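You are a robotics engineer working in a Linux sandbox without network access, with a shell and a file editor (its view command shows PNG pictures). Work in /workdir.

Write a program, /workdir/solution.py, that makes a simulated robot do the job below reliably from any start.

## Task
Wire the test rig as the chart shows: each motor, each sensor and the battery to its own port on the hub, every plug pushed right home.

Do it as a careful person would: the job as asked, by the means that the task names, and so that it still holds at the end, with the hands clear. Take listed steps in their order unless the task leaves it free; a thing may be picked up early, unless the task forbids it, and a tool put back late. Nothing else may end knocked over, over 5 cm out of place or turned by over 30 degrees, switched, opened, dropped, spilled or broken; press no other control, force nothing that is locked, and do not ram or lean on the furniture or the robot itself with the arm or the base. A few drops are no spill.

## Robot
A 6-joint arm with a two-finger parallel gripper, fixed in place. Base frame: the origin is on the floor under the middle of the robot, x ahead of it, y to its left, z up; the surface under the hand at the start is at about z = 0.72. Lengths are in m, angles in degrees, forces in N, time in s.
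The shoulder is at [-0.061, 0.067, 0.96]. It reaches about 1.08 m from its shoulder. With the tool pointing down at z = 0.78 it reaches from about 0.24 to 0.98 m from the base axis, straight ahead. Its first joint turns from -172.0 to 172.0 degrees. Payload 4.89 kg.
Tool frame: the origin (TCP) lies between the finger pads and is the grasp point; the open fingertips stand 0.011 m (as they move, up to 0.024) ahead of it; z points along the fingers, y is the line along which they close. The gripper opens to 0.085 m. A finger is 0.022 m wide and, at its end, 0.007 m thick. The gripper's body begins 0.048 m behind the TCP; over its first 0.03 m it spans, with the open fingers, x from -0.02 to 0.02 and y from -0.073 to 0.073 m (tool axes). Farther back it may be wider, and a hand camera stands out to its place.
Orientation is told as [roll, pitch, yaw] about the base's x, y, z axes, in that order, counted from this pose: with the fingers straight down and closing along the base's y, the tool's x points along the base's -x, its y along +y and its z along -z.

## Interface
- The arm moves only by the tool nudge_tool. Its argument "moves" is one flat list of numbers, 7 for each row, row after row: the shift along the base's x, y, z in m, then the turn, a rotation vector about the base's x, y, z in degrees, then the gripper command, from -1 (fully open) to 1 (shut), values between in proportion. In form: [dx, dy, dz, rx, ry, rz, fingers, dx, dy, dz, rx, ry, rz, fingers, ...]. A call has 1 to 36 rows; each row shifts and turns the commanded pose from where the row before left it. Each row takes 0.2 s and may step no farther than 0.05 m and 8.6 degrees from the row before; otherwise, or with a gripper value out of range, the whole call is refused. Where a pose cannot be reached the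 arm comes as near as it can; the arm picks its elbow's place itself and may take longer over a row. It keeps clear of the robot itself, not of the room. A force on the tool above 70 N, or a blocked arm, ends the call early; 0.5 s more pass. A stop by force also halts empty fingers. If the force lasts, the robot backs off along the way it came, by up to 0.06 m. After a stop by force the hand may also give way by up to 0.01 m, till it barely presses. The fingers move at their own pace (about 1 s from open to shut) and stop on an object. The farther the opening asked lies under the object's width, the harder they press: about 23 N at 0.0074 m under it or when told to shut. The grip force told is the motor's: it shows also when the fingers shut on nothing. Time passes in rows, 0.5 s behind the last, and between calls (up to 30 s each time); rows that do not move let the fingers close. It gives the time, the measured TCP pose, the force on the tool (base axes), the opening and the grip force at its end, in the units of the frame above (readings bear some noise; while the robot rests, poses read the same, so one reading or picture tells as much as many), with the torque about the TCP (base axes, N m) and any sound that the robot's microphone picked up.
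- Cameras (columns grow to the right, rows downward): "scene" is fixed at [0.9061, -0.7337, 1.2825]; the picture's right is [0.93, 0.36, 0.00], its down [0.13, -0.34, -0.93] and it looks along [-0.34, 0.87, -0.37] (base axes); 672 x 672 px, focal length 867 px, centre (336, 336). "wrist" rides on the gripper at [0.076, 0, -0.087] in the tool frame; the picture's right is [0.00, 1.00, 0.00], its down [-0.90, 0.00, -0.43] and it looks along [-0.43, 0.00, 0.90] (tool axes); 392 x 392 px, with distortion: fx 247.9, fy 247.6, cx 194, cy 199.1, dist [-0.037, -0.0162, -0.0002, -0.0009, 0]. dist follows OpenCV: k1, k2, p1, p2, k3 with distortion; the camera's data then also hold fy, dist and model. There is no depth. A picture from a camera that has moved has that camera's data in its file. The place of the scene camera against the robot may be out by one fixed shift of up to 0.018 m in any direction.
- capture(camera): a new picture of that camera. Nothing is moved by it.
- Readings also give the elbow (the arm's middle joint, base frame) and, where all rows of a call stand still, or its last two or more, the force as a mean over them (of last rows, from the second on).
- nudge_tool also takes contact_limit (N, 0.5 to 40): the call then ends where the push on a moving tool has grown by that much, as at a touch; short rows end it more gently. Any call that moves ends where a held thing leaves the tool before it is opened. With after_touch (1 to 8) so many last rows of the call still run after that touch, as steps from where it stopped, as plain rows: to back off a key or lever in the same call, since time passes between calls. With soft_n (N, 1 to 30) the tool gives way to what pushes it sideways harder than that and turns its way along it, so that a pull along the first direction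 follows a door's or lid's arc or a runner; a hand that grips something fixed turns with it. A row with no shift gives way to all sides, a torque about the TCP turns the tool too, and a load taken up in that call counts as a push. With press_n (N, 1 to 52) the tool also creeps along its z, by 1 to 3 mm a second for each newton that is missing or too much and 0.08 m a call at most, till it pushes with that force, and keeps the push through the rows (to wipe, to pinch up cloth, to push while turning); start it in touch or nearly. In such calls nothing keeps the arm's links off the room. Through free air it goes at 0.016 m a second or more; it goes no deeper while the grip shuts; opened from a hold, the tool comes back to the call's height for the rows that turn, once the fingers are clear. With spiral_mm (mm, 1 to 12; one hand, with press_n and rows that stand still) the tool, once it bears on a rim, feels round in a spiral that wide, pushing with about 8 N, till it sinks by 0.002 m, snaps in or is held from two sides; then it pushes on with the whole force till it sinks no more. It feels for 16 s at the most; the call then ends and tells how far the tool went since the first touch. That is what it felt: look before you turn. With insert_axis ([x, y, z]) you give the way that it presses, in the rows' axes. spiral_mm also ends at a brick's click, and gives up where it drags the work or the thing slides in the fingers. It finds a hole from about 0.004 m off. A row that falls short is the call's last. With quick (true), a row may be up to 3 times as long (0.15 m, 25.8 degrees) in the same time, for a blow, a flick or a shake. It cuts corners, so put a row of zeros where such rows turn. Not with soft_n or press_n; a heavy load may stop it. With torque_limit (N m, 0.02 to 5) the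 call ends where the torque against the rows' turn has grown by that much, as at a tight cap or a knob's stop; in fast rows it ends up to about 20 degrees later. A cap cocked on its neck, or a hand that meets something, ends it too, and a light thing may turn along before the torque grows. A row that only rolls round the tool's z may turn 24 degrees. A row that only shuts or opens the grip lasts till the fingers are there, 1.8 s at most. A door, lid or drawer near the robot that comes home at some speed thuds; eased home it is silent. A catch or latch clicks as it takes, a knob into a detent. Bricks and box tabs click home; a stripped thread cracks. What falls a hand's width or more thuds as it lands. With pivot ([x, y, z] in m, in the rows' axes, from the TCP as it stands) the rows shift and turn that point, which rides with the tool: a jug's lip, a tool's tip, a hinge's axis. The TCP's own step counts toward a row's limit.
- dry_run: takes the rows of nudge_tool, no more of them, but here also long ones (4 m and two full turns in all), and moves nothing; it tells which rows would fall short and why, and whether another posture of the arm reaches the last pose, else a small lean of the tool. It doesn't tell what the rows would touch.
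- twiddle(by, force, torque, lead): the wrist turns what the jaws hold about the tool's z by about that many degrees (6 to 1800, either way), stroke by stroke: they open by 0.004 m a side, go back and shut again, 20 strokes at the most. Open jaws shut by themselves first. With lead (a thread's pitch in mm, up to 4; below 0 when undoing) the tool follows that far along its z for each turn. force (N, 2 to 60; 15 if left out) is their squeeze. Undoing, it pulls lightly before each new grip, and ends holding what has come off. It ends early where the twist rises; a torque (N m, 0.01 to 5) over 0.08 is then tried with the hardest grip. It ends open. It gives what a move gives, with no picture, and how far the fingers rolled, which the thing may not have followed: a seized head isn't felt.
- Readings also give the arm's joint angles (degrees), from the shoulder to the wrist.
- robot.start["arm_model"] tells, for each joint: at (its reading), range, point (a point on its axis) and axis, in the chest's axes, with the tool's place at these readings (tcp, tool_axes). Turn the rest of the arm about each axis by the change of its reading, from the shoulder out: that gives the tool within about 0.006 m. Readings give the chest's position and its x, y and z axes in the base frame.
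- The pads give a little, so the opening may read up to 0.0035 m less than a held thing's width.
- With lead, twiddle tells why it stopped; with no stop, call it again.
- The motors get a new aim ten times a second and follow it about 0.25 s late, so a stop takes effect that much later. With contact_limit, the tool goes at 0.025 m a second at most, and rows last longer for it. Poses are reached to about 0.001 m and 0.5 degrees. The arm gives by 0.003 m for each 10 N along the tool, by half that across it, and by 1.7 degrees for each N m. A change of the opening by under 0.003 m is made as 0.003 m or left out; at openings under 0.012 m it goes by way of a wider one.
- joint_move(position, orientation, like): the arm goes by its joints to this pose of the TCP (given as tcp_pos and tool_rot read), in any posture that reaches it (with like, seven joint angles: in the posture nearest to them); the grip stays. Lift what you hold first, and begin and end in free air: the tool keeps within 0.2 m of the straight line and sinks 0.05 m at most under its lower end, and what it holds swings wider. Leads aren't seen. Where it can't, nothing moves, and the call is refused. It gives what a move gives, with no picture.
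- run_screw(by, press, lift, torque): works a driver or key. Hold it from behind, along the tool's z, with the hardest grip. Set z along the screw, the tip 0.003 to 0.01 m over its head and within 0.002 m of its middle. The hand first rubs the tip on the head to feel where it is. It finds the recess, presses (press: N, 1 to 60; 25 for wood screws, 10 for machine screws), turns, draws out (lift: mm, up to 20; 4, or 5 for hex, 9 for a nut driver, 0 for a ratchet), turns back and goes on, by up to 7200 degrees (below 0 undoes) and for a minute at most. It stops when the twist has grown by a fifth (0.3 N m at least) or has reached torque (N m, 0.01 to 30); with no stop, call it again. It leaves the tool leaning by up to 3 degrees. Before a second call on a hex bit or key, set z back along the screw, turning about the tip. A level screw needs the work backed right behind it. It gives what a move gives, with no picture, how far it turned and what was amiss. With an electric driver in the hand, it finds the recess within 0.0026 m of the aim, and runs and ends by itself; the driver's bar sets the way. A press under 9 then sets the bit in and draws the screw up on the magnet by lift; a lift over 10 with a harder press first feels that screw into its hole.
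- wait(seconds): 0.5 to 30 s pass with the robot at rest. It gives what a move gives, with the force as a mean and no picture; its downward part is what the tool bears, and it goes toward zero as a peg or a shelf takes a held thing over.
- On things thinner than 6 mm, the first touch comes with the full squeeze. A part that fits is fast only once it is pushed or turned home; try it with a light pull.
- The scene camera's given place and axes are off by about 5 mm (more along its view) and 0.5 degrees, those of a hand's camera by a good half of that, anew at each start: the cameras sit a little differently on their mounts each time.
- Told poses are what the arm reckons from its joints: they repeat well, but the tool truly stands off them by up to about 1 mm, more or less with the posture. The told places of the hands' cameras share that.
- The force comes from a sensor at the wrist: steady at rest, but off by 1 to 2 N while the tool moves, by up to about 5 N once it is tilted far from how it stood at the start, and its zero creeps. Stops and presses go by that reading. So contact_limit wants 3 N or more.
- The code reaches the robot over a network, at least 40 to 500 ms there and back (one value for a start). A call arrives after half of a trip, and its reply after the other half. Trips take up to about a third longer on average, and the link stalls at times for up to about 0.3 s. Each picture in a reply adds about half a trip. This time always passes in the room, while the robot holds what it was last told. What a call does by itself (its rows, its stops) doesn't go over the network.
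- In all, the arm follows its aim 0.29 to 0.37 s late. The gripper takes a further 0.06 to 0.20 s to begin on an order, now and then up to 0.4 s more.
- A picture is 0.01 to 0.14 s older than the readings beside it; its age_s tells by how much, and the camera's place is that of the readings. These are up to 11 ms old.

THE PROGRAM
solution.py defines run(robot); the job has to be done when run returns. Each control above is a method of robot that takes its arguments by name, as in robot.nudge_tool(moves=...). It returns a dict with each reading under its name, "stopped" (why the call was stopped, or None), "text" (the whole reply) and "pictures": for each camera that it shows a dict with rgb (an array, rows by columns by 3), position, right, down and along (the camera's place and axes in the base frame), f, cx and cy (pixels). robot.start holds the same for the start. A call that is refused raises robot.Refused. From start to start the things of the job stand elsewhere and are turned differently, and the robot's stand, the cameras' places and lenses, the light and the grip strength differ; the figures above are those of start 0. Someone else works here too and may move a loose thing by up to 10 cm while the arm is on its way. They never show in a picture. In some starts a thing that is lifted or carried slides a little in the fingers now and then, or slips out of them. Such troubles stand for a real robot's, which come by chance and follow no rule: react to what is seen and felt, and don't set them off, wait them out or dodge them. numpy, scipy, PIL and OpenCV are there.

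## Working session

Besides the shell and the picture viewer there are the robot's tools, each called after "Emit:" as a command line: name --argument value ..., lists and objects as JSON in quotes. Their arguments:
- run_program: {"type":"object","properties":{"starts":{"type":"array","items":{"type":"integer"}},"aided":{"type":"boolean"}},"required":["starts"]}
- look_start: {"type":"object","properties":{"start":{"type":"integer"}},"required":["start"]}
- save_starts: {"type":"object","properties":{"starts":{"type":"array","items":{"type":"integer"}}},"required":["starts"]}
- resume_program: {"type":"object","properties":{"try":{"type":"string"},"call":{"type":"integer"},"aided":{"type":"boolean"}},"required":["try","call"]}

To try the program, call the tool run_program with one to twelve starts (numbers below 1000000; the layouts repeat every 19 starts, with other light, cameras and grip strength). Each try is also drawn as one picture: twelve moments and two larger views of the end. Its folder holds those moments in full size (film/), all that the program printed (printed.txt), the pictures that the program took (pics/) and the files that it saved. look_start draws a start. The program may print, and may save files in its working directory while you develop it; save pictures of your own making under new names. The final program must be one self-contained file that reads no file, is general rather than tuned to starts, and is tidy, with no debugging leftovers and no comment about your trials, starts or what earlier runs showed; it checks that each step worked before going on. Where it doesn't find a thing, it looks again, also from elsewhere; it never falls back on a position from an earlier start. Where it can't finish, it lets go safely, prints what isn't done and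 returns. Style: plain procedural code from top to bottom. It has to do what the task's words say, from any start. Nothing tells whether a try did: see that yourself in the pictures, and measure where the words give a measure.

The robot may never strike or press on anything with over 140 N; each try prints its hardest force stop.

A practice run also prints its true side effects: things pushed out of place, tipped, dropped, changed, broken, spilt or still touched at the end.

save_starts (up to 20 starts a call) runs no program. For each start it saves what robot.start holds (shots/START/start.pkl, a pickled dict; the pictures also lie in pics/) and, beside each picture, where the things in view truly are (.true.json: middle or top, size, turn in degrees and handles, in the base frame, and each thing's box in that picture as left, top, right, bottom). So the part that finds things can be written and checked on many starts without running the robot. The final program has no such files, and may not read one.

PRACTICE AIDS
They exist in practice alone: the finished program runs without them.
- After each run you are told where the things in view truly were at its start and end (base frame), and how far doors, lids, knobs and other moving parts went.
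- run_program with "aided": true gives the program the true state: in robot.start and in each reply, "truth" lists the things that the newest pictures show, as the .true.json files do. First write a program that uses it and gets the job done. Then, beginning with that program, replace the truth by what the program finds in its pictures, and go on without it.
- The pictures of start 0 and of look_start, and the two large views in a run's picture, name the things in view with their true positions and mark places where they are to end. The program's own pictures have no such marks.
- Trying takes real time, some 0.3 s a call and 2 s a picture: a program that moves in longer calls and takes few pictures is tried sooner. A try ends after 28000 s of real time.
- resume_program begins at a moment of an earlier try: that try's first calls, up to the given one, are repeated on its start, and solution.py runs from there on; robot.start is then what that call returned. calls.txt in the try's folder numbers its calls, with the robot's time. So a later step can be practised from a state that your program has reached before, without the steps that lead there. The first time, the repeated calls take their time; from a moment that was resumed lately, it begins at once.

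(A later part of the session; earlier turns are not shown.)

```bash
cd /workdir; cat src/p0_head.py src/p1_motion.py src/p2_camera.py
```

```text
"""Wire the test rig as its chart shows.

The hand camera is calibrated on the rig's ports and the chart is read. Then,
lead by lead, the loose plugs are found and their cables traced, and each plug
is picked up from above and pushed level into its port until it snaps home.

All planning is done in the rig's frame: the origin lies on the table under the
hub's PWR port, x points into the ports, y to the left and z up (m, degrees).
"""
import collections
import itertools

import cv2
import numpy as np
from scipy import ndimage
from scipy.optimize import least_squares, linear_sum_assignment
from scipy.spatial.transform import Rotation

COLOURS = BLUE, RED, YELLOW = 0, 1, 2

# The rig's ports from left to right: place along the rig, colour.
PORTS = {
    "LEFT": (0.332, BLUE), "RIGHT": (0.257, BLUE), "ARM": (0.182, BLUE),
    "M1": (0.102, BLUE), "M2": (0.068, BLUE), "M3": (0.034, BLUE), "PWR": (0.0, RED),
    "S1": (-0.034, YELLOW), "S2": (-0.068, YELLOW), "S3": (-0.102, YELLOW),
    "BATTERY": (-0.185, RED), "TOUCH": (-0.260, YELLOW), "COLOUR": (-0.322, YELLOW), "RANGE": (-0.384, YELLOW),
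}
# The devices in the order in which they are wired: on each side from the hub outward.
DEVICES = ("TOUCH", "BATTERY", "COLOUR", "RANGE", "ARM", "RIGHT", "LEFT")
TABLE_Z = 0.72
PORT_Z = 0.032
BEZEL = (0.026, 0.020)
HOLES = ((0.014, 0.010), (0.0066, 0.0066), (0.017, 0.007))

BODY = np.array([0.028, 0.018, 0.015])      # a plug's body: length, width, height
NOSE = (0.012, 0.009, 0.009)                # by colour
RELIEF = 0.009
CABLE = 0.412                               # between the two strain reliefs
CORNERS = np.array(list(itertools.product((-1, 1), repeat=3)))

FULL_OPEN = 0.085
TIP = 0.0238                                # how far the nearly shut fingertips stand below the TCP
WRIST_BACK = 0.242                          # from the TCP to the wrist
SHOULDER = np.array([0.06, 0.0, 0.96])      # on the first joint's axis, in the base frame
REACH = 0.79                                # of upper arm and forearm, with some to spare

MOST_ROUNDS = 75
MOST_TRIES = 12                             # for one port, and for clearing the way for one lead


def turn(yaw=0.0, pitch=0.0, roll=0.0):
    return Rotation.from_euler("xyz", [roll, pitch, yaw], degrees=True).as_matrix()


def heading(yaw):
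    return np.array([np.cos(np.radians(yaw)), np.sin(np.radians(yaw)), 0.0])


def wrap(angle):
    return (angle + 180.0) % 360.0 - 180.0


def port_place(name):
    return np.array([0.0, PORTS[name][0], PORT_Z])


def ports_of(colour):
    return [name for name in PORTS if PORTS[name][1] == colour]


def seated_pose(name):
    return np.array([-BODY[0] / 2, PORTS[name][0], PORT_Z, 0.0, 0.0, 0.0])


def on_plug(pose, points):
    """Points given in a plug's frame (x toward the nose), in the rig's; pose: x, y, z, yaw, pitch, roll."""
    return pose[:3] + np.asarray(points) @ turn(*pose[3:]).T


# ---------------------------------------------------------------- moving the arm

def rig_frame(job):
    """The rig's origin and axes in the base frame."""
    return job["rig"][:3], turn(job["rig"][3])


def tool_pose(job):
    """The measured place, yaw, pitch and roll of the tool in the rig's frame; the yaw counts on through half turns."""
    origin, axes = rig_frame(job)
    roll, pitch, yaw = job["reply"]["tool_rot"]
    joints = job["reply"]["joint angles"]
    wound = joints[0] - joints[-1]
    return np.array([*((job["reply"]["tcp_pos"] - origin) @ axes), wound + wrap(yaw - wound) - job["rig"][3], pitch, roll])


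def tool_force(job):
    return np.array(job["reply"]["contact_force"]) @ rig_frame(job)[1]


def wrist_allows(job, place, yaw):
    origin, axes = rig_frame(job)
    x, y, _ = origin + axes @ place[:3]
    return abs(np.degrees(np.arctan2(y, x)) - 8 - job["rig"][3] - yaw) < 160


def spare_reach(job, place, yaw=0.0, pitch=0.0, roll=0.0):
    """How much farther out the arm could still put the tool in this pose."""
    origin, axes = rig_frame(job)
    wrist = origin + axes @ (np.asarray(place)[:3] + turn(yaw, pitch, roll) @ [0, 0, WRIST_BACK]) - SHOULDER
    return REACH - np.hypot(np.hypot(*wrist[:2]) - 0.1, wrist[2])


def within_reach(job, place, yaw=0.0, pitch=0.0):
    """The place itself or, if it is too far out, the nearest one that the arm reaches."""
    origin, axes = rig_frame(job)
    inward = ((SHOULDER - origin) @ axes - place) * [1, 1, 0]
    return place + inward / np.linalg.norm(inward) * max(-spare_reach(job, place, yaw, pitch), 0.0)


def send_rows(job, steps, width, options):
    """Sends steps (shift and turn in the base frame) and notes what is heard; False if the arm was stopped."""
    if width is not None:
        job["width"] = width
    grip = np.clip(1.0 - 2.0 * job["width"] / FULL_OPEN, -1.0, 1.0)
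    for first in range(0, len(steps), 36):
        rows = [float(value) for step in steps[first:first + 36] for value in (*step, grip)]
        job["reply"] = job["robot"].nudge_tool(moves=rows, **options)
        job["heard"] += " ".join(line for line in job["reply"]["text"].splitlines() if "heard" in line)
        if job["reply"]["stopped"]:
            return False
    return True


def move(job, place, yaw=0.0, pitch=0.0, roll=0.0, width=None, step=0.04, rest=0, **options):
    """Moves in a straight line to a pose in the rig's frame; False if the arm was stopped."""
    start, axes = tool_pose(job), rig_frame(job)[1]
    change = np.array([*place[:3], yaw, pitch, roll]) - start
    count = int(max(1, np.ceil(np.linalg.norm(change[:3]) / step), np.ceil(np.abs(change[3:]).sum() / 8.0)))
    turns = [axes @ turn(*(start + change * i / count)[3:]) for i in range(count + 1)]
    steps = [(*(axes @ change[:3] / count), *Rotation.from_matrix(after @ before.T).as_rotvec(degrees=True))
             for before, after in zip(turns, turns[1:])]
    return send_rows(job, steps + [np.zeros(6)] * rest, width, options)


def shift(job, by, width=None, step=0.02, rest=0, **options):
    """Shifts the commanded pose without turning it; False if the arm was stopped."""
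    by = rig_frame(job)[1] @ np.asarray(by, float)
    count = int(max(1, np.ceil(np.linalg.norm(by) / step)))
    return send_rows(job, [(*(by / count), 0, 0, 0)] * count + [np.zeros(6)] * rest, width, options)


def home_in(job, place, yaw=0.0, pitch=0.0):
    """Corrects the tool's pose in free air till it reads right."""
    for _ in range(3):
        error = np.abs(tool_pose(job) - [*place[:3], yaw, pitch, 0])
        if error[:3].max() < 0.0005 and error[3:].max() < 0.6:
            break
        if not move(job, place, yaw, pitch, step=0.005, rest=1, contact_limit=6):
            break


def rise(job, height):
    shift(job, (0, 0, max(height - tool_pose(job)[2], 0.0)), step=0.03)


def set_grip(job, width):
    shift(job, (0, 0, 0), width=width)
    return job["reply"]["gripper_width"]

# ---------------------------------------------------------------- pictures

def make_view(picture, on_hand, opening=FULL_OPEN):
    """A picture with how blue, red and yellow each pixel is (about 1 on a plug, 0 on wood)."""
    rgb = cv2.GaussianBlur(picture["rgb"].astype(np.float32), (0, 0), 0.6)
    red, green, blue = cv2.split(rgb)
    warmth = (green - blue) / (green + 15)
    flush = (red - green) / (red + 20)
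    wood = (red > 45) & (warmth > 0.05) & (warmth < 0.55) & (flush > 0) & (flush < 0.33)
    wood_warmth = float(np.median(warmth[wood])) if wood.any() else 0.25
    wood_flush = float(np.median(flush[wood])) if wood.any() else 0.15
    ground = cv2.morphologyEx(cv2.GaussianBlur(warmth, (0, 0), 2), cv2.MORPH_OPEN, np.ones((75, 75), np.uint8))
    ground = np.maximum(ground, wood_warmth)
    yellow = np.minimum(np.maximum(0.80 - ground, 0.25), np.interp(green, (215, 250), (80, 46)) / (green + 15))   # glare pales it
    tints = [((blue - red) / (blue + 20) + 0.05) / 0.6,
             (flush - wood_flush) / (0.66 - wood_flush),
             (warmth - ground) / yellow * np.clip((0.48 - flush) / 0.12, 0, 1)]
    return dict(picture, tint=np.clip(np.dstack(tints), 0, 1.2).astype(np.float32),
                contrast=(blue - red, red - green, green - blue / (1 - 0.8 * wood_warmth)), on_hand=on_hand, opening=opening)


def look(job, camera="wrist"):
    picture = job["robot"].capture(camera=camera)["pictures"][camera]
    return make_view(picture, camera == "wrist", job["reply"]["gripper_width"])


def look_from(job, place):
    """A view from a place over the table, or from as near to it as the arm reaches."""
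    move(job, within_reach(job, place), width=FULL_OPEN, rest=1)
    return look(job)


def without_seated(job, view):
    """The view with the pixels marked as hidden that seated plugs cover."""
    hidden = np.zeros(view["rgb"].shape[:2], np.uint8)
    for name in job["seated"]:
        pixels = project(job, view, on_plug(seated_pose(name), CORNERS * (BODY / 2 + 0.0015)))
        if np.abs(pixels).max() < 2000:
            cv2.fillConvexPoly(hidden, cv2.convexHull(np.round(pixels).astype(np.int32)), 1)
    return dict(view, hidden=hidden)


def camera_pose(job, view):
    """A view's place and axes (right, down, along) in the rig's frame."""
    place = np.array(view["position"], float)
    axes = np.column_stack([view["right"], view["down"], view["along"]])
    if view["on_hand"]:
        place = place + axes @ job["mount"][:3]
        axes = axes @ Rotation.from_rotvec(job["mount"][3:]).as_matrix()
    origin, rig_axes = rig_frame(job)
    return (place - origin) @ rig_axes, rig_axes.T @ axes


def project(job, view, points):
    """Pixels of points in the rig's frame; far outside the picture for those out of sight."""
    place, axes = camera_pose(job, view)
    local = (points - place) @ axes
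    depth = np.maximum(local[..., 2], 1e-3)
    x, y = local[..., 0] / depth, local[..., 1] / depth
    k1, k2, p1, p2 = view.get("dist", (0, 0, 0, 0))[:4]
    r2 = np.minimum(x * x + y * y, 1.6)
    gain = 1 + k1 * r2 + k2 * r2 * r2
    x, y = x * gain + 2 * p1 * x * y + p2 * (r2 + 2 * x * x), y * gain + p1 * (r2 + 2 * y * y) + 2 * p2 * x * y
    pixels = np.stack([view["cx"] - 0.5 + view["f"] * x, view["cy"] - 0.5 + view.get("fy", view["f"]) * y], -1)
    return np.where(local[..., 2:] > 0.02, np.clip(pixels, -9999, 9999), -9999.0)


def point_at_height(job, view, pixel, height):
    place, axes = camera_pose(job, view)
    matrix = np.array([[view["f"], 0, view["cx"] - 0.5], [0, view.get("fy", view["f"]), view["cy"] - 0.5], [0, 0, 1]])
    flat = cv2.undistortPoints(np.array([[pixel]], float), matrix, np.array(view.get("dist", [0.0] * 5), float))
    ray = axes @ np.append(flat.ravel(), 1.0)
    return place + ray * (height - place[2]) / min(ray[2], -1e-3)


def sample(image, pixels):
    """Bilinear samples of an image at an array of pixels; 0 outside."""
    flat = pixels.reshape(-1, 2).astype(np.float32)
    rows = -(-len(flat) // 1024)
    grid = np.zeros((rows * 1024, 2), np.float32)
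    grid[:len(flat)] = flat
    values = cv2.remap(image, grid.reshape(rows, 1024, 2), None, cv2.INTER_LINEAR)
    return values.reshape(rows * 1024, -1)[:len(flat)].reshape(pixels.shape[:-1] + image.shape[2:])


def in_sight(view, pixels):
    """Which pixels lie in the picture and are not hidden by the gripper or a seated plug."""
    rows, columns = view["rgb"].shape[:2]
    u, v = pixels[..., 0], pixels[..., 1]
    inside = (u > 1) & (u < columns - 2) & (v > 1) & (v < rows - 2)
    if "hidden" in view:
        inside &= view["hidden"][np.clip(v, 0, rows - 1).astype(int), np.clip(u, 0, columns - 1).astype(int)] == 0
    if not view["on_hand"]:
        return inside
    gap = view["f"] * view["opening"] / 2 / 0.145 - 8
    tips = view["cy"] + 12 + 16 * (view["opening"] / FULL_OPEN) ** 2
    return inside & ((v < tips) | ((np.abs(u - view["cx"]) < gap) & (v < rows - 60)))
```

```bash
cd /workdir; cat src/p8_plan.py
```

```text
# ---------------------------------------------------------------- the order of the work

def hanging_loop(link):
    """Points along which a lead will lie once it joins two ports."""
    right, left = sorted(PORTS[name][0] for name in link)
    far = -0.042 - np.sqrt(((CABLE - 0.06) / 2) ** 2 - min((left - right - 0.06) / 2, 0.17) ** 2)
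    corners = np.array([(0, right), (-0.06, right), (far, (left + right) / 2 - 0.045), (far, (left + right) / 2 + 0.045), (-0.06, left), (0, left)])
    return np.vstack([np.linspace(first, second, 15) for first, second in zip(corners, corners[1:])])


def left_end_first(plug):
    """A lead's plugs, first the one that goes to the left port if the cable is to lie without a curl."""
    steps = np.diff(plug["cable"], axis=0)
    if len(steps) * STRIDE < CABLE / 2:
        left = plug["pose"][1] > plug["mate"]["pose"][1]
    else:
        angles = np.degrees(np.unwrap(np.arctan2(steps[:, 1], steps[:, 0])))
        left = angles[-1] - angles[0] + wrap(plug["pose"][3]) - wrap(plug["mate"]["pose"][3]) > 0
    return (plug, plug["mate"]) if left else (plug["mate"], plug)


def coverage(job, plug):
    """How much cable lies where the fingers would take a plug, from 0 to 1."""
    pose = plug["pose"]
    near = nearest_views(job, job["views"], pose, 4)
    return min(finger_clutter(job, near, np.array([*pose[:2], SHALLOW]), pose[3], 0.0, [HOLD], BODY[1] / 2 + 0.003, 0.026)[0] / 60, 1.0)


def outward(leads, side):
    """The leads from the inside out toward this side; of two that lie together, the covered one comes first."""
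    return sorted(leads, key=lambda lead: sum(side * plug["pose"][1] - 0.04 * plug["covered"] for plug in lead))


def making_way(job, link, leads):
    """The plugs of other leads that must be laid aside lest this link cover them, the outermost first, each with its new y."""
    loop, moves = hanging_loop(link), []
    for side in (1, -1):
        taken, pushed = -np.inf, False
        own = [lead for lead in leads if side == (1 if lead[0]["colour"] < max(PORTS[link[0]][1], RED) else -1)]
        for plug in (plug for lead in outward(own, side) for plug in lead[::-side]):
            x, y = plug["pose"][:2]
            under = np.hypot(loop[:, 0] - x, np.maximum(side * (y - loop[:, 1]), 0)).min() < 0.034
            pushed = under or (pushed and side * y < taken - 0.018)
            if pushed:
                ports = [*link] + [name for name in job["seated"] if side * (PORTS[name][1] - plug["colour"]) >= 0]
                y = side * max(taken, max(side * PORTS[name][0] for name in ports) + 0.045)
                moves.insert(0, (plug, y))
            taken = max(taken, side * y + 0.048)
    return moves


def first_end(job, lead, link):
    """Which end of a lead goes in first: the one that moves away from the other, else the handier one."""
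    def cost(end):
        y, port, mate = lead[end]["pose"][1], PORTS[link[end]][0], lead[1 - end]["pose"][1]
        return 40 * max(0.045 + (mate - port) * (1, -1)[end], 0) + 2 * abs(port - y) + lead[end]["covered"] + 0.5 * job["tries"][link[end]]

    end = min((0, 1), key=cost)
    return lead[end], link[end]


def next_step(job):
    """The next plug to move, and the port that it goes into or the y at which it is laid aside; None if there is none."""
    loose = sorted((plug for plug in all_plugs(job) if not plug["port"]), key=lambda plug: -plug["pose"][0])
    leads = [left_end_first(plug) for plug in loose if plug["mate"]["pose"] is not None and not plug["mate"]["port"] and id(plug) < id(plug["mate"])]
    begun = {job["chart"][plug["mate"]["port"]]: plug for plug in loose if plug["mate"]["port"]}
    for plug in loose:
        plug["covered"] = coverage(job, plug)
    for name in [*begun, *DEVICES]:
        link = tuple(sorted((name, job["chart"][name]), key=PORTS.get, reverse=True))
        fitting = outward([lead for lead in leads if lead[0]["colour"] == PORTS[name][1]], np.sign(PORTS[name][0]))
        if name in job["seated"] or max(job["tries"][port] for port in link) >= MOST_TRIES:
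            continue
        if name in begun:
            step, others = (begun[name], name), leads
        elif fitting and job["chart"][name] not in job["seated"]:
            step, others = first_end(job, fitting[0], link), [lead for lead in leads if lead is not fitting[0]]
        else:
            continue
        moves = making_way(job, link, others) if job["tries"][link] < MOST_TRIES else []
        job["tries"][link if moves else step[1]] += 1
        return moves[0] if moves else step
    return None


def wrong_plugs(job):
    """The seated plugs that are at odds with the chart, the one seated last first."""
    wrong = [plug for plug in all_plugs(job) if misplaced(job, plug["port"], plug["mate"]["port"])]
    return sorted(wrong, key=lambda plug: -job["seated"].index(plug["port"]))


def wire(job):
    """Looks, does the one thing that is due, and looks again, till all plugs are in and have been pressed home."""
    colours, mended = COLOURS, []
    for _ in range(MOST_ROUNDS):
        survey(job, colours)
        proud = [name for name in job["proud"] if mended.count(name) < 3]
        wrong, colours = wrong_plugs(job), COLOURS
        if proud:
            note("proud", {k: round(v * 1e3, 1) for k, v in job["proud"].items()})
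            mended += proud
            for name in proud:
                press_again(job, name)
        elif wrong:
            note("unplug", wrong[0]["port"])
            unplug(job, wrong[0])
        elif step := next_step(job):
            plug, goal = step
            note(f"t={job['reply']['t']:.0f}", goal if goal in PORTS else "%s>%.0f" % ("BRY"[plug["colour"]], goal * 1e3), (plug["pose"][:2] * 1000).round())
            (plug_in if goal in PORTS else park)(job, plug, goal)
            colours, job["pressed"] = (plug["colour"],), set()
            if plug["port"] and plug["mate"]["port"]:
                colours = tuple(colour for colour in COLOURS if colour == plug["colour"] or set(ports_of(colour)) - set(job["seated"]))
        elif unpressed := [name for name in PORTS if name in job["seated"] and name not in job["pressed"] and mended.count(name) < 6]:
            mended += unpressed
            job["pressed"] |= {name for name in unpressed if press_again(job, name)}
        else:
            return
    survey(job, COLOURS)


def prepare(job):
    """Finds the rig and reads its chart; gives what is amiss, if anything."""
    views = find_rig(job)
    if not views or not calibrate(job, views):
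        return "the rig was not found"
    move(job, (-0.1, 0.1, 0.2))
    links = read_chart(job)
    move(job, (-0.1, 0.1, 0.22))
    note(links, job["rig"].round(4))
    job["chart"] = dict(links + [link[::-1] for link in links])
    return None if links else "the chart could not be read"


def withdraw(job):
    """Sets down what may still be between the fingers and takes the hand up, clear of the leads."""
    if 0.001 < job["reply"]["gripper_width"] < BODY[1] + 0.004:
        shift(job, (0, 0, TIP + SHALLOW - tool_pose(job)[2]), step=0.005, contact_limit=4)
        set_grip(job, NARROW)
    rise(job, 0.25)


def run(robot):
    job = dict(robot=robot, reply=robot.start, width=FULL_OPEN, heard="", rig=np.array([0.0, 0.0, TABLE_Z, 0.0]), mount=np.zeros(6),
               chart={}, plugs={}, odds={}, seated=[], proud={}, pressed=set(),
               tries=collections.Counter(), setbacks=0, caught=False, last=(np.ones(2), False))
    try:
        amiss = prepare(job)
        if amiss:
            print(f"Not done: {amiss}, so nothing is wired.")
            return
        wire(job)
    except robot.Refused as refusal:
        print(f"Stopped early, as a call was refused: {refusal}")
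    withdraw(job)
    faulty = set(PORTS) - (set(job["seated"]) & job["pressed"]) | set(job["proud"]) | {plug["port"] for plug in wrong_plugs(job)}
    for device in DEVICES:
        if faulty & {device, job["chart"].get(device)}:
            print(f"Not done: {device} is not properly wired to {job['chart'].get(device, 'the hub')}.")
    if not faulty:
        print("All seven leads are wired as the chart shows.")
```

```bash
cd /workdir; cat src/p6_pick.py
```

```text
# ---------------------------------------------------------------- taking hold of a plug

DEEP, SHALLOW = 0.0025, 0.0057      # the fingertips' height over a plug's underside
HOLD = -0.002                       # the grip's place along a plug
NARROW = 0.0235                     # an opening that fits between seated plugs


def wrist_yaw(job, place, yaw):
    """The tool's yaw for jaws across this heading: facing along it where the wrist allows, else the other way."""
    yaw = wrap(yaw)
    return yaw if wrist_allows(job, place, yaw) and abs(yaw) < 150 else wrap(yaw + 180)


def tool_over(tips, yaw, lean, back=0.0):
    return tips + turn(yaw, lean)[:, 2] * (TIP + back)


def lean_for(job, poses):
    """The least lean of the tool with which the arm reaches plugs in all of these poses."""
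    def spare(lean):
        yaws = [wrist_yaw(job, pose, pose[3]) for pose in poses]
        return min(spare_reach(job, tool_over(pose[:3], yaw, lean), yaw, lean) for pose, yaw in zip(poses, yaws))

    leans = (0.0, -5.0, -10.0, -15.0, -20.0, -25.0)
    return next((lean for lean in leans if spare(lean) > 0.003), max(leans, key=spare))


def blocked(job, plug, tips, yaw, lean, opening):
    """Whether the hand, its fingertips at this place, would be out of reach or meet the rig or another plug."""
    fingers = [(x, side * (opening / 2 + out), up) for x in (-0.011, -0.004, 0.004, 0.011) for side in (-1, 1)
               for out, up in ((0.0, 0.0), (0.007, 0.0), (0.0, 0.009), (0.013, 0.009), (0.0, 0.022), (0.015, 0.022), (0.015, 0.035))]
    links = [(x, side * (opening / 2 + 0.028), 0.048) for x in (-0.017, 0.017) for side in (-1, 1)]
    points = tips + np.array(fingers + links) @ turn(yaw, lean).T
    beside = (points[:, 1] < PORTS["LEFT"][0] + 0.06) & (points[:, 1] > PORTS["RANGE"][0] - 0.06)
    if (beside & (points[:, 0] > np.where(points[:, 2] < 0.006, -0.0135, -0.003)) & (points[:, 2] < 0.066)).any():
        return True
    for other in all_plugs(job):
        if other is not plug and np.linalg.norm(other["pose"][:2] - tips[:2]) < 0.09:
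            x, y, z = ((points - other["pose"][:3]) @ turn(other["pose"][3])).T
            half = np.where(np.abs(x) < BODY[0] / 2 + 0.001, BODY[1] / 2 + 0.001, 0.006)
            if ((x > -0.023) & (x < BODY[0] / 2 + NOSE[other["colour"]]) & (np.abs(y) < half) & (z < BODY[2] / 2 + 0.001)).any():
                return True
    return spare_reach(job, tool_over(tips, yaw, lean), yaw, lean) < 0


def finger_clutter(job, views, tips, yaw, lean, alongs, inner, opening):
    """For each shift along the jaws, the area (mm2) of cable that the fingers would come down on."""
    xs = np.arange(min(alongs) - 0.013, max(alongs) + 0.0135, 0.002)
    ys = np.arange(inner, opening / 2 + 0.0145, 0.002)
    x, y, up = np.meshgrid(xs, np.append(ys, -ys), np.arange(0.0015, 0.034, 0.0025), indexing="ij")
    points = tips + np.stack([x + up * np.tan(np.radians(lean)), y, up], -1) @ turn(yaw).T
    filled = np.clip((clutter_at(job, views, points) - 0.58) / 0.15, 0, 1) * ((np.abs(y) < opening / 2 + 0.0085) | (up > 0.011))
    areas = 4 * filled.max(2).sum(1)
    return np.array([areas[np.abs(xs - along) < 0.0135].sum() for along in alongs])


def plan_grip(job, views, plug, lean=0.0, depths=(DEEP, SHALLOW)):
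    """The best way to get the fingers round a plug: they come down where it is free and slide to its middle."""
    pose, alongs, options = plug["pose"], np.arange(-30, 25, 2) / 1000, []
    yaw, way = wrist_yaw(job, pose, pose[3]), heading(pose[3])
    for depth, opening in itertools.product(depths, (0.026, 0.023)):
        tips = np.array([*pose[:2], max(pose[2] - BODY[2] / 2, 0.0) + depth])
        areas = finger_clutter(job, views, tips, pose[3], lean * (heading(yaw) @ way), alongs, BODY[1] / 2 + 0.003, opening)
        free = np.array([not blocked(job, plug, tips + along * way, yaw, lean, opening) for along in alongs])
        for along, area in zip(alongs, areas):
            hold = float(np.clip(along, -0.008, HOLD))
            passed = (alongs >= min(along, hold)) & (alongs <= max(along, hold))
            if free[passed].all() and (depth == SHALLOW or along == hold):
                cost = area + 0.1 * areas[passed].max() + 500 * abs(hold - HOLD) + 300 * abs(along - hold)
                cost += 4 * (along != hold) + 4 * (along < hold) + 2 * (depth == SHALLOW) + 1.5 * (opening < 0.025)
                options.append(dict(cost=float(cost), down=tips + along * way, hold=tips + hold * way, combs=along < hold,
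                                    yaw=yaw, lean=lean, opening=opening))
    return min(options, key=lambda option: option["cost"], default=dict(cost=np.inf))


def inspect(job, plug):
    """Looks closely at a loose plug and refines its pose; gives the views and whether it is there."""
    x, y = plug["pose"][:2]
    side = 1.0 if tool_pose(job)[1] > y else -1.0
    views = [without_seated(job, look_from(job, (min(x + ahead, 0.04), y + aside, 0.11)))
             for ahead, aside in ((0.076, 0.075 * side), (0.076, 0.0), (0.076, -0.075 * side), (-0.02, 0.0))]
    fits = [fit_plug(job, views, plug["colour"], [x, y, z, plug["pose"][3], 0, roll], (0.003, 0.003, 0.002, 8, 6, 6))
            for z, roll in ((BODY[2] / 2, 0), (BODY[1] / 2, 90))]
    pose, share = fits[int(fits[1][1] > fits[0][1] + 0.1)]
    body = on_plug(pose, [(along, across, 0.005) for along in (-0.009, 0, 0.009) for across in (-0.005, 0.005)])
    if share < 0.3 or np.linalg.norm(pose[:2] - (x, y)) > 0.008 or share + np.median(clutter_at(job, views, body)) < 0.9:
        return views, False
    if abs(pose[2] - BODY[2] / 2) < 0.0013 and np.abs(pose[4:]).max() < 4.5:
        pose[2], pose[4:] = BODY[2] / 2, 0.0
    plug["pose"] = pose
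    return views, True


def come_down(job, tips, yaw, lean, opening):
    """Lowers the open fingers to a place; False if they met something on the way."""
    above, goal = tool_over(tips, yaw, lean, 0.036), tool_over(tips, yaw, lean)
    move(job, (*above[:2], max(tool_pose(job)[2], 0.11)), yaw, lean, width=opening)
    move(job, above, yaw, lean, step=0.02, rest=1)
    home_in(job, above, yaw, lean)
    move(job, goal, yaw, lean, step=0.005, contact_limit=4)
    return tool_pose(job)[2] < goal[2] + 0.003


def let_go(job, opening):
    set_grip(job, opening)
    rise(job, 0.11)


def grip_plug(job, grip):
    """Shuts the fingers on a plug, gently at first; gives the opening, 0 if they did not get there or caught more than it."""
    yaw, lean = grip["yaw"], grip["lean"]
    hold = tool_over(grip["hold"], yaw, lean)
    if not come_down(job, grip["down"], yaw, lean, grip["opening"]):
        return 0.0
    if not np.allclose(grip["down"], grip["hold"]):
        move(job, hold, yaw, lean, step=0.004, contact_limit=5)
    if np.linalg.norm(tool_pose(job)[:3] - hold) > 0.006 or set_grip(job, 0.0145) > BODY[1] + 0.003:
        return 0.0
    return set_grip(job, 0.0)


def in_hand(job, pose):
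    """The pose in the tool's frame of a plug that was gripped in this pose."""
    tool = tool_pose(job)
    ahead, _, up = (pose[:3] - tool[:3]) @ turn(*tool[3:])
    return np.array([ahead, 0.0, up, 0.0, pose[4] - tool[4], 0.0])


def crowding(job, plug, places):
    """How crowded the table is round each of these places, leaving out the plug's own end of its lead."""
    clutter = np.clip(2 * job["clutter"] - 0.6, 0, 1)
    own = np.vstack([on_plug(plug["pose"], [[0.008, 0, 0]])[:, :2], plug["cable"][:16]])
    cv2.polylines(clutter, [to_cell(own).astype(np.int32)], False, 0, 12)
    cv2.circle(clutter, to_cell(plug["pose"]).astype(int).tolist(), 19, 0, -1)
    crowded = sample(cv2.GaussianBlur(clutter, (0, 0), 17), to_cell(places))
    too_far = np.array([max(0.008 - spare_reach(job, (*place, TIP)), 0) for place in places])
    return crowded + 10 * (np.maximum(places[:, 0] + 0.07, 0) + np.maximum(-0.29 - places[:, 0], 0) + too_far)


def off_line(point, starts, end):
    """How far a point is from each of the straight ways from these starts to one end."""
    ways = end - starts
    shares = np.clip(((point - starts) * ways).sum(1) / np.maximum((ways ** 2).sum(1), 1e-9), 0, 1)
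    return np.linalg.norm(starts + shares[:, None] * ways - point, axis=1)


def free_pose(job, plug, ys):
    """Where to lay a plug down, at one of these y: on free table and with its cable trailing behind it."""
    bend = plug["cable"][:35][-1]
    places = np.array(list(itertools.product(np.arange(-0.26, -0.07, 0.01), np.clip(ys, -0.47, 0.45))))
    slack = np.linalg.norm(plug["pose"][:2] - bend) - np.linalg.norm(places - bend, axis=1)
    yaws = np.degrees(np.arctan2(places[:, 1] - bend[1], places[:, 0] - bend[0]))
    costs = crowding(job, plug, places) + np.maximum(0.6 * slack, -0.25 * slack) + 0.3 * np.abs(places[:, 1] - np.mean(ys))
    costs += 0.004 * np.maximum(np.abs(yaws) - 45, 0)
    for other in all_plugs(job):
        if other is not plug and not other["port"]:
            costs += 0.08 * np.exp(-(off_line(other["pose"][:2], places, bend) / 0.025) ** 2)
    if plug["mate"]["port"]:
        costs += np.linalg.norm(places - cable_end(plug["mate"]), axis=1) > CABLE - 0.07
    return np.array([*places[costs.argmin()], BODY[2] / 2, np.clip(yaws[costs.argmin()], -60, 60), 0, 0])


def roll_over(job):
    """Tips the held plug, which stood on its narrow side, onto its flat one; to the other side if that failed before."""
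    tool = tool_pose(job)
    roll = sorted((-56.0, 56.0), key=lambda roll: spare_reach(job, tool, tool[3], 0, roll))[job["setbacks"] % 2]
    swing = turn(tool[3]) @ (turn(0, 0, roll) - np.eye(3)) @ [0, 0, -0.018]
    back = np.array([min(tool[0], -0.1), tool[1], tool[2] + 0.02])
    if move(job, back, tool[3], contact_limit=6):
        move(job, back - swing, tool[3], roll=roll, contact_limit=6)
    shift(job, (0, 0, -0.022), step=0.003, contact_limit=4)
    set_grip(job, 0.034)
    shift(job, turn(*tool_pose(job)[3:]) @ [0, 0, 0.03], step=0.01)
    rise(job, 0.12)


def penned_strides(job, plug):
    """Over how many strides a plug's cable runs among finished loops that it may lie under; 0 if it can just be lifted."""
    points = np.vstack([plug["pose"][:2], plug["cable"]])
    inside, first = np.zeros(len(points), bool), len(points)
    for other in all_plugs(job):
        if other["port"] and other["mate"]["port"]:
            loop = cv2.convexHull(np.vstack([other["pose"][:2], other["cable"], other["mate"]["pose"][:2]]).astype(np.float32))
            depths = np.array([cv2.pointPolygonTest(loop, point.tolist(), True) for point in points])
            inside |= depths > -0.008
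            suspect = 30 if job["caught"] else 16 if other["colour"] != plug["colour"] else 0 if plug["mate"]["port"] else 1
            first = min([first, *np.flatnonzero(depths[:suspect] > 0)])
    return next((i for i in range(first, min(len(points), 62)) if not inside[i:i + 4].any()), 0)


def plan_pinch(job, views, plug, first):
    """The place along a plug's cable, the yaw and the opening with which the fingers take that cable alone."""
    cable, options = plug["cable"], []
    others = np.vstack([other["cable"] for other in all_plugs(job) if other is not plug and other is not plug["mate"]] + [np.ones((1, 2))])
    for i in range(first + 3, min(len(cable) - 3, first + 16 + 6 * min(job["setbacks"], 4))):
        step = cable[i - 2] - cable[i + 2]
        tips = np.array([*cable[i], 0.0017])
        yaw = wrist_yaw(job, tips, np.degrees(np.arctan2(step[1], step[0])))
        near = views + nearest_views(job, job["views"], tips, 2 if i > 10 else 0)
        shown = clutter_at(job, near, tips + np.outer(np.arange(0, 0.016, 0.002), [0, 0, 1])).max()
        company = np.exp(-(np.linalg.norm(others[:, None] - cable[i - 2:i + 3], axis=2).min() / 0.007) ** 4)
        for opening in (0.016, 0.012):
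            if shown > 0.3 and not blocked(job, plug, tips, yaw, 0.0, opening):
                area = finger_clutter(job, near, tips, yaw, 0.0, [0.0], 0.0055, opening)[0]
                variety = 15 * np.cos(0.5 * i + 2.1 * job["setbacks"]) * (job["setbacks"] > 1)
                options.append((area + 60 * company + 1.5 * i + 4 * (opening < 0.014) + variety, i, yaw, opening))
    return min(options)[1:] if options else None


def plan_pull(job, plug, i, away, penned):
    """How to move a cable pinched at stride i so that its plug, or else the penned stretch, comes onto free table."""
    place = plug["cable"][i]
    lengths = [min(penned * STRIDE + 0.04, 0.12)] if penned else (0.04, 0.06, 0.08, 0.1)
    swings = np.arange(-60, 61, 15) * (1.0 if i < 8 or penned else 0.5)
    pulls = np.array([length * heading(away + swing) for length in lengths for swing in swings])
    costs = crowding(job, plug, (place if penned else plug["pose"][:2]) + pulls[:, :2]) + 0.3 * np.linalg.norm(pulls, axis=1)
    costs += 10 * np.maximum(place[0] + pulls[:, 0] + 0.05, 0) - 0.5 * bool(penned) * pulls @ heading(away)
    if plug["mate"]["port"]:
        costs += np.linalg.norm(place + pulls[:, :2] - cable_end(plug["mate"]), axis=1) > CABLE - i * STRIDE - 0.04
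    return pulls[costs.argmin()]


def pull_free(job, views, plug, penned=0):
    """Draws a plug that cannot be lifted to free table by its own cable; False if that cannot be pinched."""
    pinch = plan_pinch(job, views, plug, penned)
    if not pinch:
        return False
    i, yaw, opening = pinch
    place, step = plug["cable"][i], plug["cable"][i + 2] - plug["cable"][i - 2]
    away = np.degrees(np.arctan2(step[1], step[0]))
    pull, back = plan_pull(job, plug, i, away, penned), 0.02 * heading(away)
    come_down(job, np.array([*place, 0.0017]), yaw, 0.0, opening)
    pinched = 0.001 < set_grip(job, 0.0) < 0.0085
    note("  pinch", "%d/%d" % (i, penned), round(job["reply"]["gripper_width"] * 1000, 1), (pull[:2] * 1000).round())
    if pinched:
        if shift(job, back + [0, 0, 0.005], step=0.003, contact_limit=4):
            shift(job, pull - back + [0, 0, 0.009], step=0.003, contact_limit=4)
        shift(job, (0, 0, TIP + 0.004 - tool_pose(job)[2]), step=0.005, contact_limit=4)
        plug["pose"] = plug["pose"] + [*(tool_pose(job)[:2] - place), 0, 0, 0, 0]
    let_go(job, 0.016)
    return pinched
```

```bash
cd /workdir; cat src/p7_insert.py src/dbg_tail.py
```

```text
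# ---------------------------------------------------------------- carrying and plugging in

CARRY_Z = 0.053


def holds_plug(job, within=0.0006):
    return abs(job["reply"]["gripper_width"] - BODY[1]) < within


def tool_for(held, centre, yaw=0.0):
    """The tool's place, yaw and pitch that put the held plug level at this centre."""
    return np.asarray(centre[:3]) - turn(yaw, -held[4]) @ held[:3], yaw, -held[4]


def carry(job, held, centre, yaw):
    """Lifts the held plug over the other leads and brings it to a place; False if it is lost or its cable catches."""
    tool, height = tool_pose(job), CARRY_Z + 0.015 * min(job["setbacks"] // 3, 2)
    above = tool_for(held, (*(centre[:2] - 0.025 * heading(yaw)[:2]), height), yaw)
    stops = [((*tool[:2], above[0][2]), *tool[3:5]), above, tool_for(held, centre, yaw)]
    if tool[0] > -0.05:
        stops.insert(1, ((-0.06, tool[1], above[0][2]), *tool[3:5]))
    for stop in stops:
        arrived = any(job["reply"]["gripper_width"] > BODY[2] and move(job, *stop, step=0.005, contact_limit=min(5 + job["setbacks"] / 2, 9))
                      for _ in range(2))
        if not arrived:
            job["caught"] = True
            return False
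    return job["reply"]["gripper_width"] > BODY[2]


def put_down(job, plug, held, pose, yaw=None):
    """Lays the held plug on the table in this pose, or where it gets stuck on the way; True if it got there."""
    arrived = carry(job, held, pose[:3] + [0, 0, 0.009], pose[3] if yaw is None else yaw)
    tool = tool_pose(job)
    if set_grip(job, 0.0) > 0.01:
        shift(job, (0, 0, max(BODY[2] / 2 - (turn(0, tool[4]) @ held[:3])[2], TIP + 0.003) - tool[2]), step=0.005, contact_limit=4)
    plug["pose"], job["last"] = np.array([*on_plug(tool, held[:3])[:2], BODY[2] / 2, wrap(tool[3]), 0, 0]), (np.ones(2), False)
    plug["stirred"] = not arrived
    note("  put", arrived, (plug["pose"][[0, 1, 3]] * [1e3, 1e3, 1]).round())
    let_go(job, 0.028)
    return arrived


def rear_offset(job, colour, held):
    """How much farther ahead the held plug's rear edge shows than where it was gripped; 0 if it is not clear."""
    view, offsets = look(job), np.arange(-0.014, 0.0141, 0.00025)
    lines = np.array([[(offset - BODY[0] / 2, aside, 0.0005 - BODY[2] / 2) for offset in offsets] for aside in (-0.007, -0.006, 0.006, 0.007)])
    tint = sample(view["tint"][..., colour], project(job, view, on_plug(tool_pose(job), on_plug(held, lines))))
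    sums = np.cumsum(np.clip(tint / max(np.percentile(tint, 85), 0.4), 0, 1).mean(0))
    rises = (sums[16:] - 2 * sums[8:-8] + sums[:-16]) / 8
    return offsets[8 + rises.argmax()] - 0.0008 if rises.max() > 0.35 else 0.0


def guesses(held, offset):
    """The poses that the plug may have in the hand, the likeliest first, as far as they leave the fingers room."""
    slides = [np.zeros(6)]
    if abs(offset) > 0.0013:
        ahead, up = np.array([offset, 0, 0, 0, 0, 0]), np.array([0, 0, offset / 0.55, 0, 0, 0])
        slides = ([ahead, up] if offset > 0 else [up, ahead]) + [(ahead + up) / 2] + slides
    errors = [(0, 0, 0, 0, 5, 0), (0, 0, 0, 0, -5, 0), (0, 0, 0.002, 0, 0, 0), (0, 0, -0.002, 0, 0, 0), (0, 0.002, 0, 0, 0, 0), (0, -0.002, 0, 0, 0, 0)]
    poses = [held + slide for slide in slides] + [held + slides[0] + error for error in errors]
    fronts = np.array([(0.011, 0, -TIP), (0.011, 0, 0.036 - TIP)])
    return [pose for pose in poses if -TIP - 0.004 < pose[2] < -0.01 and pose[0] < 0.02 and pose[4] < 40
            and ((fronts - pose[:3]) @ turn(0, pose[4]))[:, 0].max() < BODY[0] / 2 - 0.0005][:7]


def ease_off(job):
    """Takes back the push of the hand."""
    for _ in range(5):
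        push = -tool_force(job)[0]
        if push < 3.0:
            break
        shift(job, (-push / 4500, 0, 0), rest=1)


def push_home(job, colour, held):
    """Pushes the plug along the port's axis; True once it has snapped in and goes no farther."""
    def gap():
        return -on_plug(tool_pose(job), held[:3])[0] - BODY[0] / 2

    job["heard"] = ""
    shift(job, (gap() + 0.012, 0, 0), step=0.002, contact_limit=21)
    if "snap" not in job["heard"] and gap() < NOSE[colour] - 0.003:
        shift(job, (gap() + 0.012, 0, 0), step=0.002, contact_limit=float(np.clip(30 + tool_force(job)[0], 5, 30)))
    note("   push gap %.1f" % (gap() * 1000), job["heard"])
    if "snap" in job["heard"]:
        shift(job, (0.008, 0, 0), step=0.001, contact_limit=float(np.clip(21 + tool_force(job)[0], 4, 21)))
    ease_off(job)
    return "snap" in job["heard"]


def insert(job, colour, held, name):
    """Aims the held plug at a port and pushes it home, with other guesses if it misses; True once it is seated."""
    offset = rear_offset(job, colour, held)
    note("  offset %.1f" % (offset * 1000))
    for guess in guesses(held, offset):
        place, _, pitch = tool_for(guess, (-BODY[0] / 2 - NOSE[colour] - 0.004 - abs(offset), PORTS[name][0], PORT_Z))
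        move(job, place, 0.0, pitch, step=0.004, rest=1, contact_limit=6)
        home_in(job, place, 0.0, pitch)
        if not holds_plug(job):
            break
        if push_home(job, colour, guess):
            return True
        shift(job, (place[0] - 0.003 - tool_pose(job)[0], 0, 0), step=0.003, rest=1, contact_limit=20)
    return False


def take_hold(job, plug, goal, crowded=False):
    """Grips a loose plug; gives its pose in the hand and whether the grip is a clean one, or None if it is not had this time."""
    place, pulled = job["last"]
    stuck = np.linalg.norm(plug["pose"][:2] - place) < 0.01
    job["last"], job["setbacks"] = (plug["pose"][:2], False), job["setbacks"] + 1
    views, there = inspect(job, plug)
    if not there and not stuck and plug["sureness"] > 2.8:
        note("  not there")
        return None, False
    lean = lean_for(job, [plug["pose"], goal])
    grip = plan_grip(job, views, plug, lean, (SHALLOW,) if crowded or lean else (DEEP, SHALLOW)) if there else dict(cost=np.inf)
    note("  pose", (plug["pose"] * [1e3, 1e3, 1e3, 1, 1, 1]).round(1), "c%.0f" % grip["cost"], "" if grip["cost"] == np.inf else "a%.0f h%.0f L%.0f" % (*[(grip[k] - plug["pose"][:3]) @ heading(plug["pose"][3]) * 1e3 for k in ("down", "hold")], lean))
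    plug["stirred"] = plug["mate"]["stirred"] = True
    penned = penned_strides(job, plug) if job["setbacks"] <= 6 else 0
    if penned and pull_free(job, views, plug, penned):
        return None, False
    if grip["cost"] == np.inf or (not pulled if stuck else grip["cost"] > 15 + 15 * job["setbacks"]):
        job["last"] = job["last"][0], True
        if pull_free(job, views, plug) or grip["cost"] == np.inf:
            return None, False
    ahead = on_plug(plug["pose"], list(itertools.product(np.arange(0.018, 0.03, 0.002), (-0.012, -0.008, 0.008, 0.012), (0.004, 0.009))))
    opening = grip_plug(job, grip)
    note("  opening %.1f" % (opening * 1000))
    held = in_hand(job, plug["pose"])
    if opening < 0.012:
        let_go(job, grip["opening"])
        return None, False
    if grip["combs"] or clutter_at(job, views, ahead).max() > 0.7:
        note("  shed")
        shift(job, -0.04 * heading(plug["pose"][3]) + [0, 0, 0.003], step=0.004, contact_limit=5)
    if abs(opening - BODY[2]) < 0.0012:
        roll_over(job)
    elif abs(wrap(grip["yaw"] - plug["pose"][3])) > 90:
        put_down(job, plug, held, pose_near(job, plug), grip["yaw"] - np.clip(wrap(plug["pose"][3]), -90, 90))
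        plug["pose"][3] += 180
    else:
        return held, holds_plug(job, 0.0003) and np.linalg.norm(grip["down"] - grip["hold"]) < 0.009
    return None, False


def pose_near(job, plug):
    return free_pose(job, plug, plug["pose"][1] + np.arange(-0.05, 0.051, 0.01))


def park(job, plug, y):
    """One go at laying a loose plug aside, at this y."""
    held, _ = take_hold(job, plug, free_pose(job, plug, [y]))
    if held is not None and put_down(job, plug, held, free_pose(job, plug, [y])):
        job.update(setbacks=0, caught=False)


def hemmed_in(job, name):
    """Whether a plug sits in the port next to this one."""
    return any(0 < abs(PORTS[other][0] - PORTS[name][0]) < 0.04 for other in job["seated"])


def plug_in(job, plug, name):
    """One go at bringing a loose plug into a port, or at least into a better place for that."""
    held, clean = take_hold(job, plug, seated_pose(name), hemmed_in(job, name))
    if held is None:
        return
    if (clean or job["setbacks"] > 3 and holds_plug(job)) and carry(job, held, port_place(name) + [-0.042, 0, 0.005], 0.0):
        if insert(job, plug["colour"], held, name):
            plug.update(port=name, pose=seated_pose(name))
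            job.update(setbacks=0, caught=False)
            job["seated"].append(name)
            let_go(job, NARROW)
            return
    note("  back", job["reply"]["gripper_width"], job["reply"]["stopped"])
    put_down(job, plug, held, pose_near(job, plug))


def grip_seated(job, name):
    """Grips the plug that is in a port, even if it sits askew; False if the fingers do not find it there."""
    tips = seated_pose(name)[:3] + [HOLD - 0.001 - job["proud"].get(name, 0.0), 0, SHALLOW - BODY[2] / 2]
    lean = lean_for(job, [seated_pose(name)])
    for aside in (0.0, 0.003, -0.003):
        if come_down(job, tips + [0, aside, 0], 0.0, lean, NARROW if hemmed_in(job, name) else 0.032):
            if aside:
                shift(job, (0, -aside, 0), step=0.001, contact_limit=6)
            return set_grip(job, 0.0) > BODY[2]
        rise(job, 0.11)
    return False


def press_again(job, name):
    """Pushes a seated plug right home, in case a tug on its cable has drawn it out a little; False if it was not gripped."""
    gripped = grip_seated(job, name)
    x = tool_pose(job)[0]
    if gripped:
        shift(job, (0.014, 0, 0), step=0.002, contact_limit=21)
        ease_off(job)
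    note("  press", name, gripped, "%.1f" % ((tool_pose(job)[0] - x) * 1000))
    let_go(job, max(job["width"], NARROW))
    return gripped


def unplug(job, plug):
    if grip_seated(job, plug["port"]):
        held = in_hand(job, plug["pose"])
        shift(job, (-0.025, 0, 0), step=0.003, contact_limit=25)
        job["seated"].remove(plug["port"])
        put_down(job, plug, held, pose_near(job, plug))
    else:
        let_go(job, max(job["width"], NARROW))


LOG = []
def note(*a):
    with open("notes.txt", "a") as f: print(f"[{len(LOG) - 1}]", *a, file=f)

def show_map(t):
    t=np.clip(t,0,1);im=np.full(t.shape,40.,np.float32)
    for c,rgb in enumerate(((70,130,255),(255,40,40),(255,230,0))): im=im*(1-t[...,c:c+1])+t[...,c:c+1]*np.array(rgb)
    return im.astype(np.uint8)

_build, _survey, _LAST = build_map, survey, {}
def build_map(job, views):
    _LAST["s"] = _build(job, views)
    return _LAST["s"]
def survey(job, colours):
    import pickle, time
    t0 = time.process_time()
    _survey(job, colours)
    im = show_map(_LAST["s"]["above"] * 0.7)
    txt = " s%d" % len(job["seated"])
    for c in colours:
        P = job["plugs"][c]; o = sorted(job["odds"][c].items(), key=lambda kv: kv[1])
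        txt += " %s%s m%s" % ("BRY"[c], [round(p.get("sureness", 0), 1) for p in P if not p["port"]], round(o[1][1]) if len(o) > 1 else "")
        for (i, j), col in zip(o[0][0], ((255,255,255),(0,255,0),(255,0,255))):
            for p in (P[i], P[j]):
                if p["pose"] is None: continue
                cv2.polylines(im,[(to_cell(on_plug(p['pose'],[[-.014,-.009,0],[.014,-.009,0],[.02,0,0],[.014,.009,0],[-.014,.009,0]]))*16).astype(np.int32)],True,col,1,cv2.LINE_AA,4)
                cv2.polylines(im,[(to_cell(p["cable"])*16).astype(np.int32)],False,col,1,cv2.LINE_AA,4)
    cv2.putText(im, str(len(LOG) - 1), (140, 420), 0, 0.8, (255, 255, 255), 2)
    cv2.imwrite("map_%04d.png" % (len(LOG) - 1), im[..., ::-1])
    pickle.dump({k: v for k, v in job.items() if k not in ("robot", "views", "clutter")}, open("job_%04d.pkl" % (len(LOG) - 1), "wb"))
    note("survey", len(job["views"]), txt, "cpu %.0f" % (time.process_time() - t0))

_run = run
def run(robot):
    import pickle, time
    cv2.setNumThreads(1)
    out = open("log.pkl", "wb")
    def keep(item):
        LOG.append(item[0]); pickle.dump(item, out); out.flush()
    keep(("start", {}, dict(robot.start)))
    class Rec:
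        start = robot.start
        Refused = robot.Refused
        def __getattr__(self, name):
            def f(**k):
                r = getattr(robot, name)(**k)
                d = dict(r)
                if d.get("pictures"):
                    d["pictures"] = {c: dict(p, rgb=cv2.imencode(".jpg", np.ascontiguousarray(p["rgb"]), [cv2.IMWRITE_JPEG_QUALITY, 97, cv2.IMWRITE_JPEG_SAMPLING_FACTOR, cv2.IMWRITE_JPEG_SAMPLING_FACTOR_444])[1]) for c, p in d["pictures"].items()}
                keep((name, k, d))
                return r
            return f
    t0 = time.time()
    try:
        _run(Rec())
    finally:
        print("real", round(time.time() - t0), "cpu", round(time.process_time()))
```

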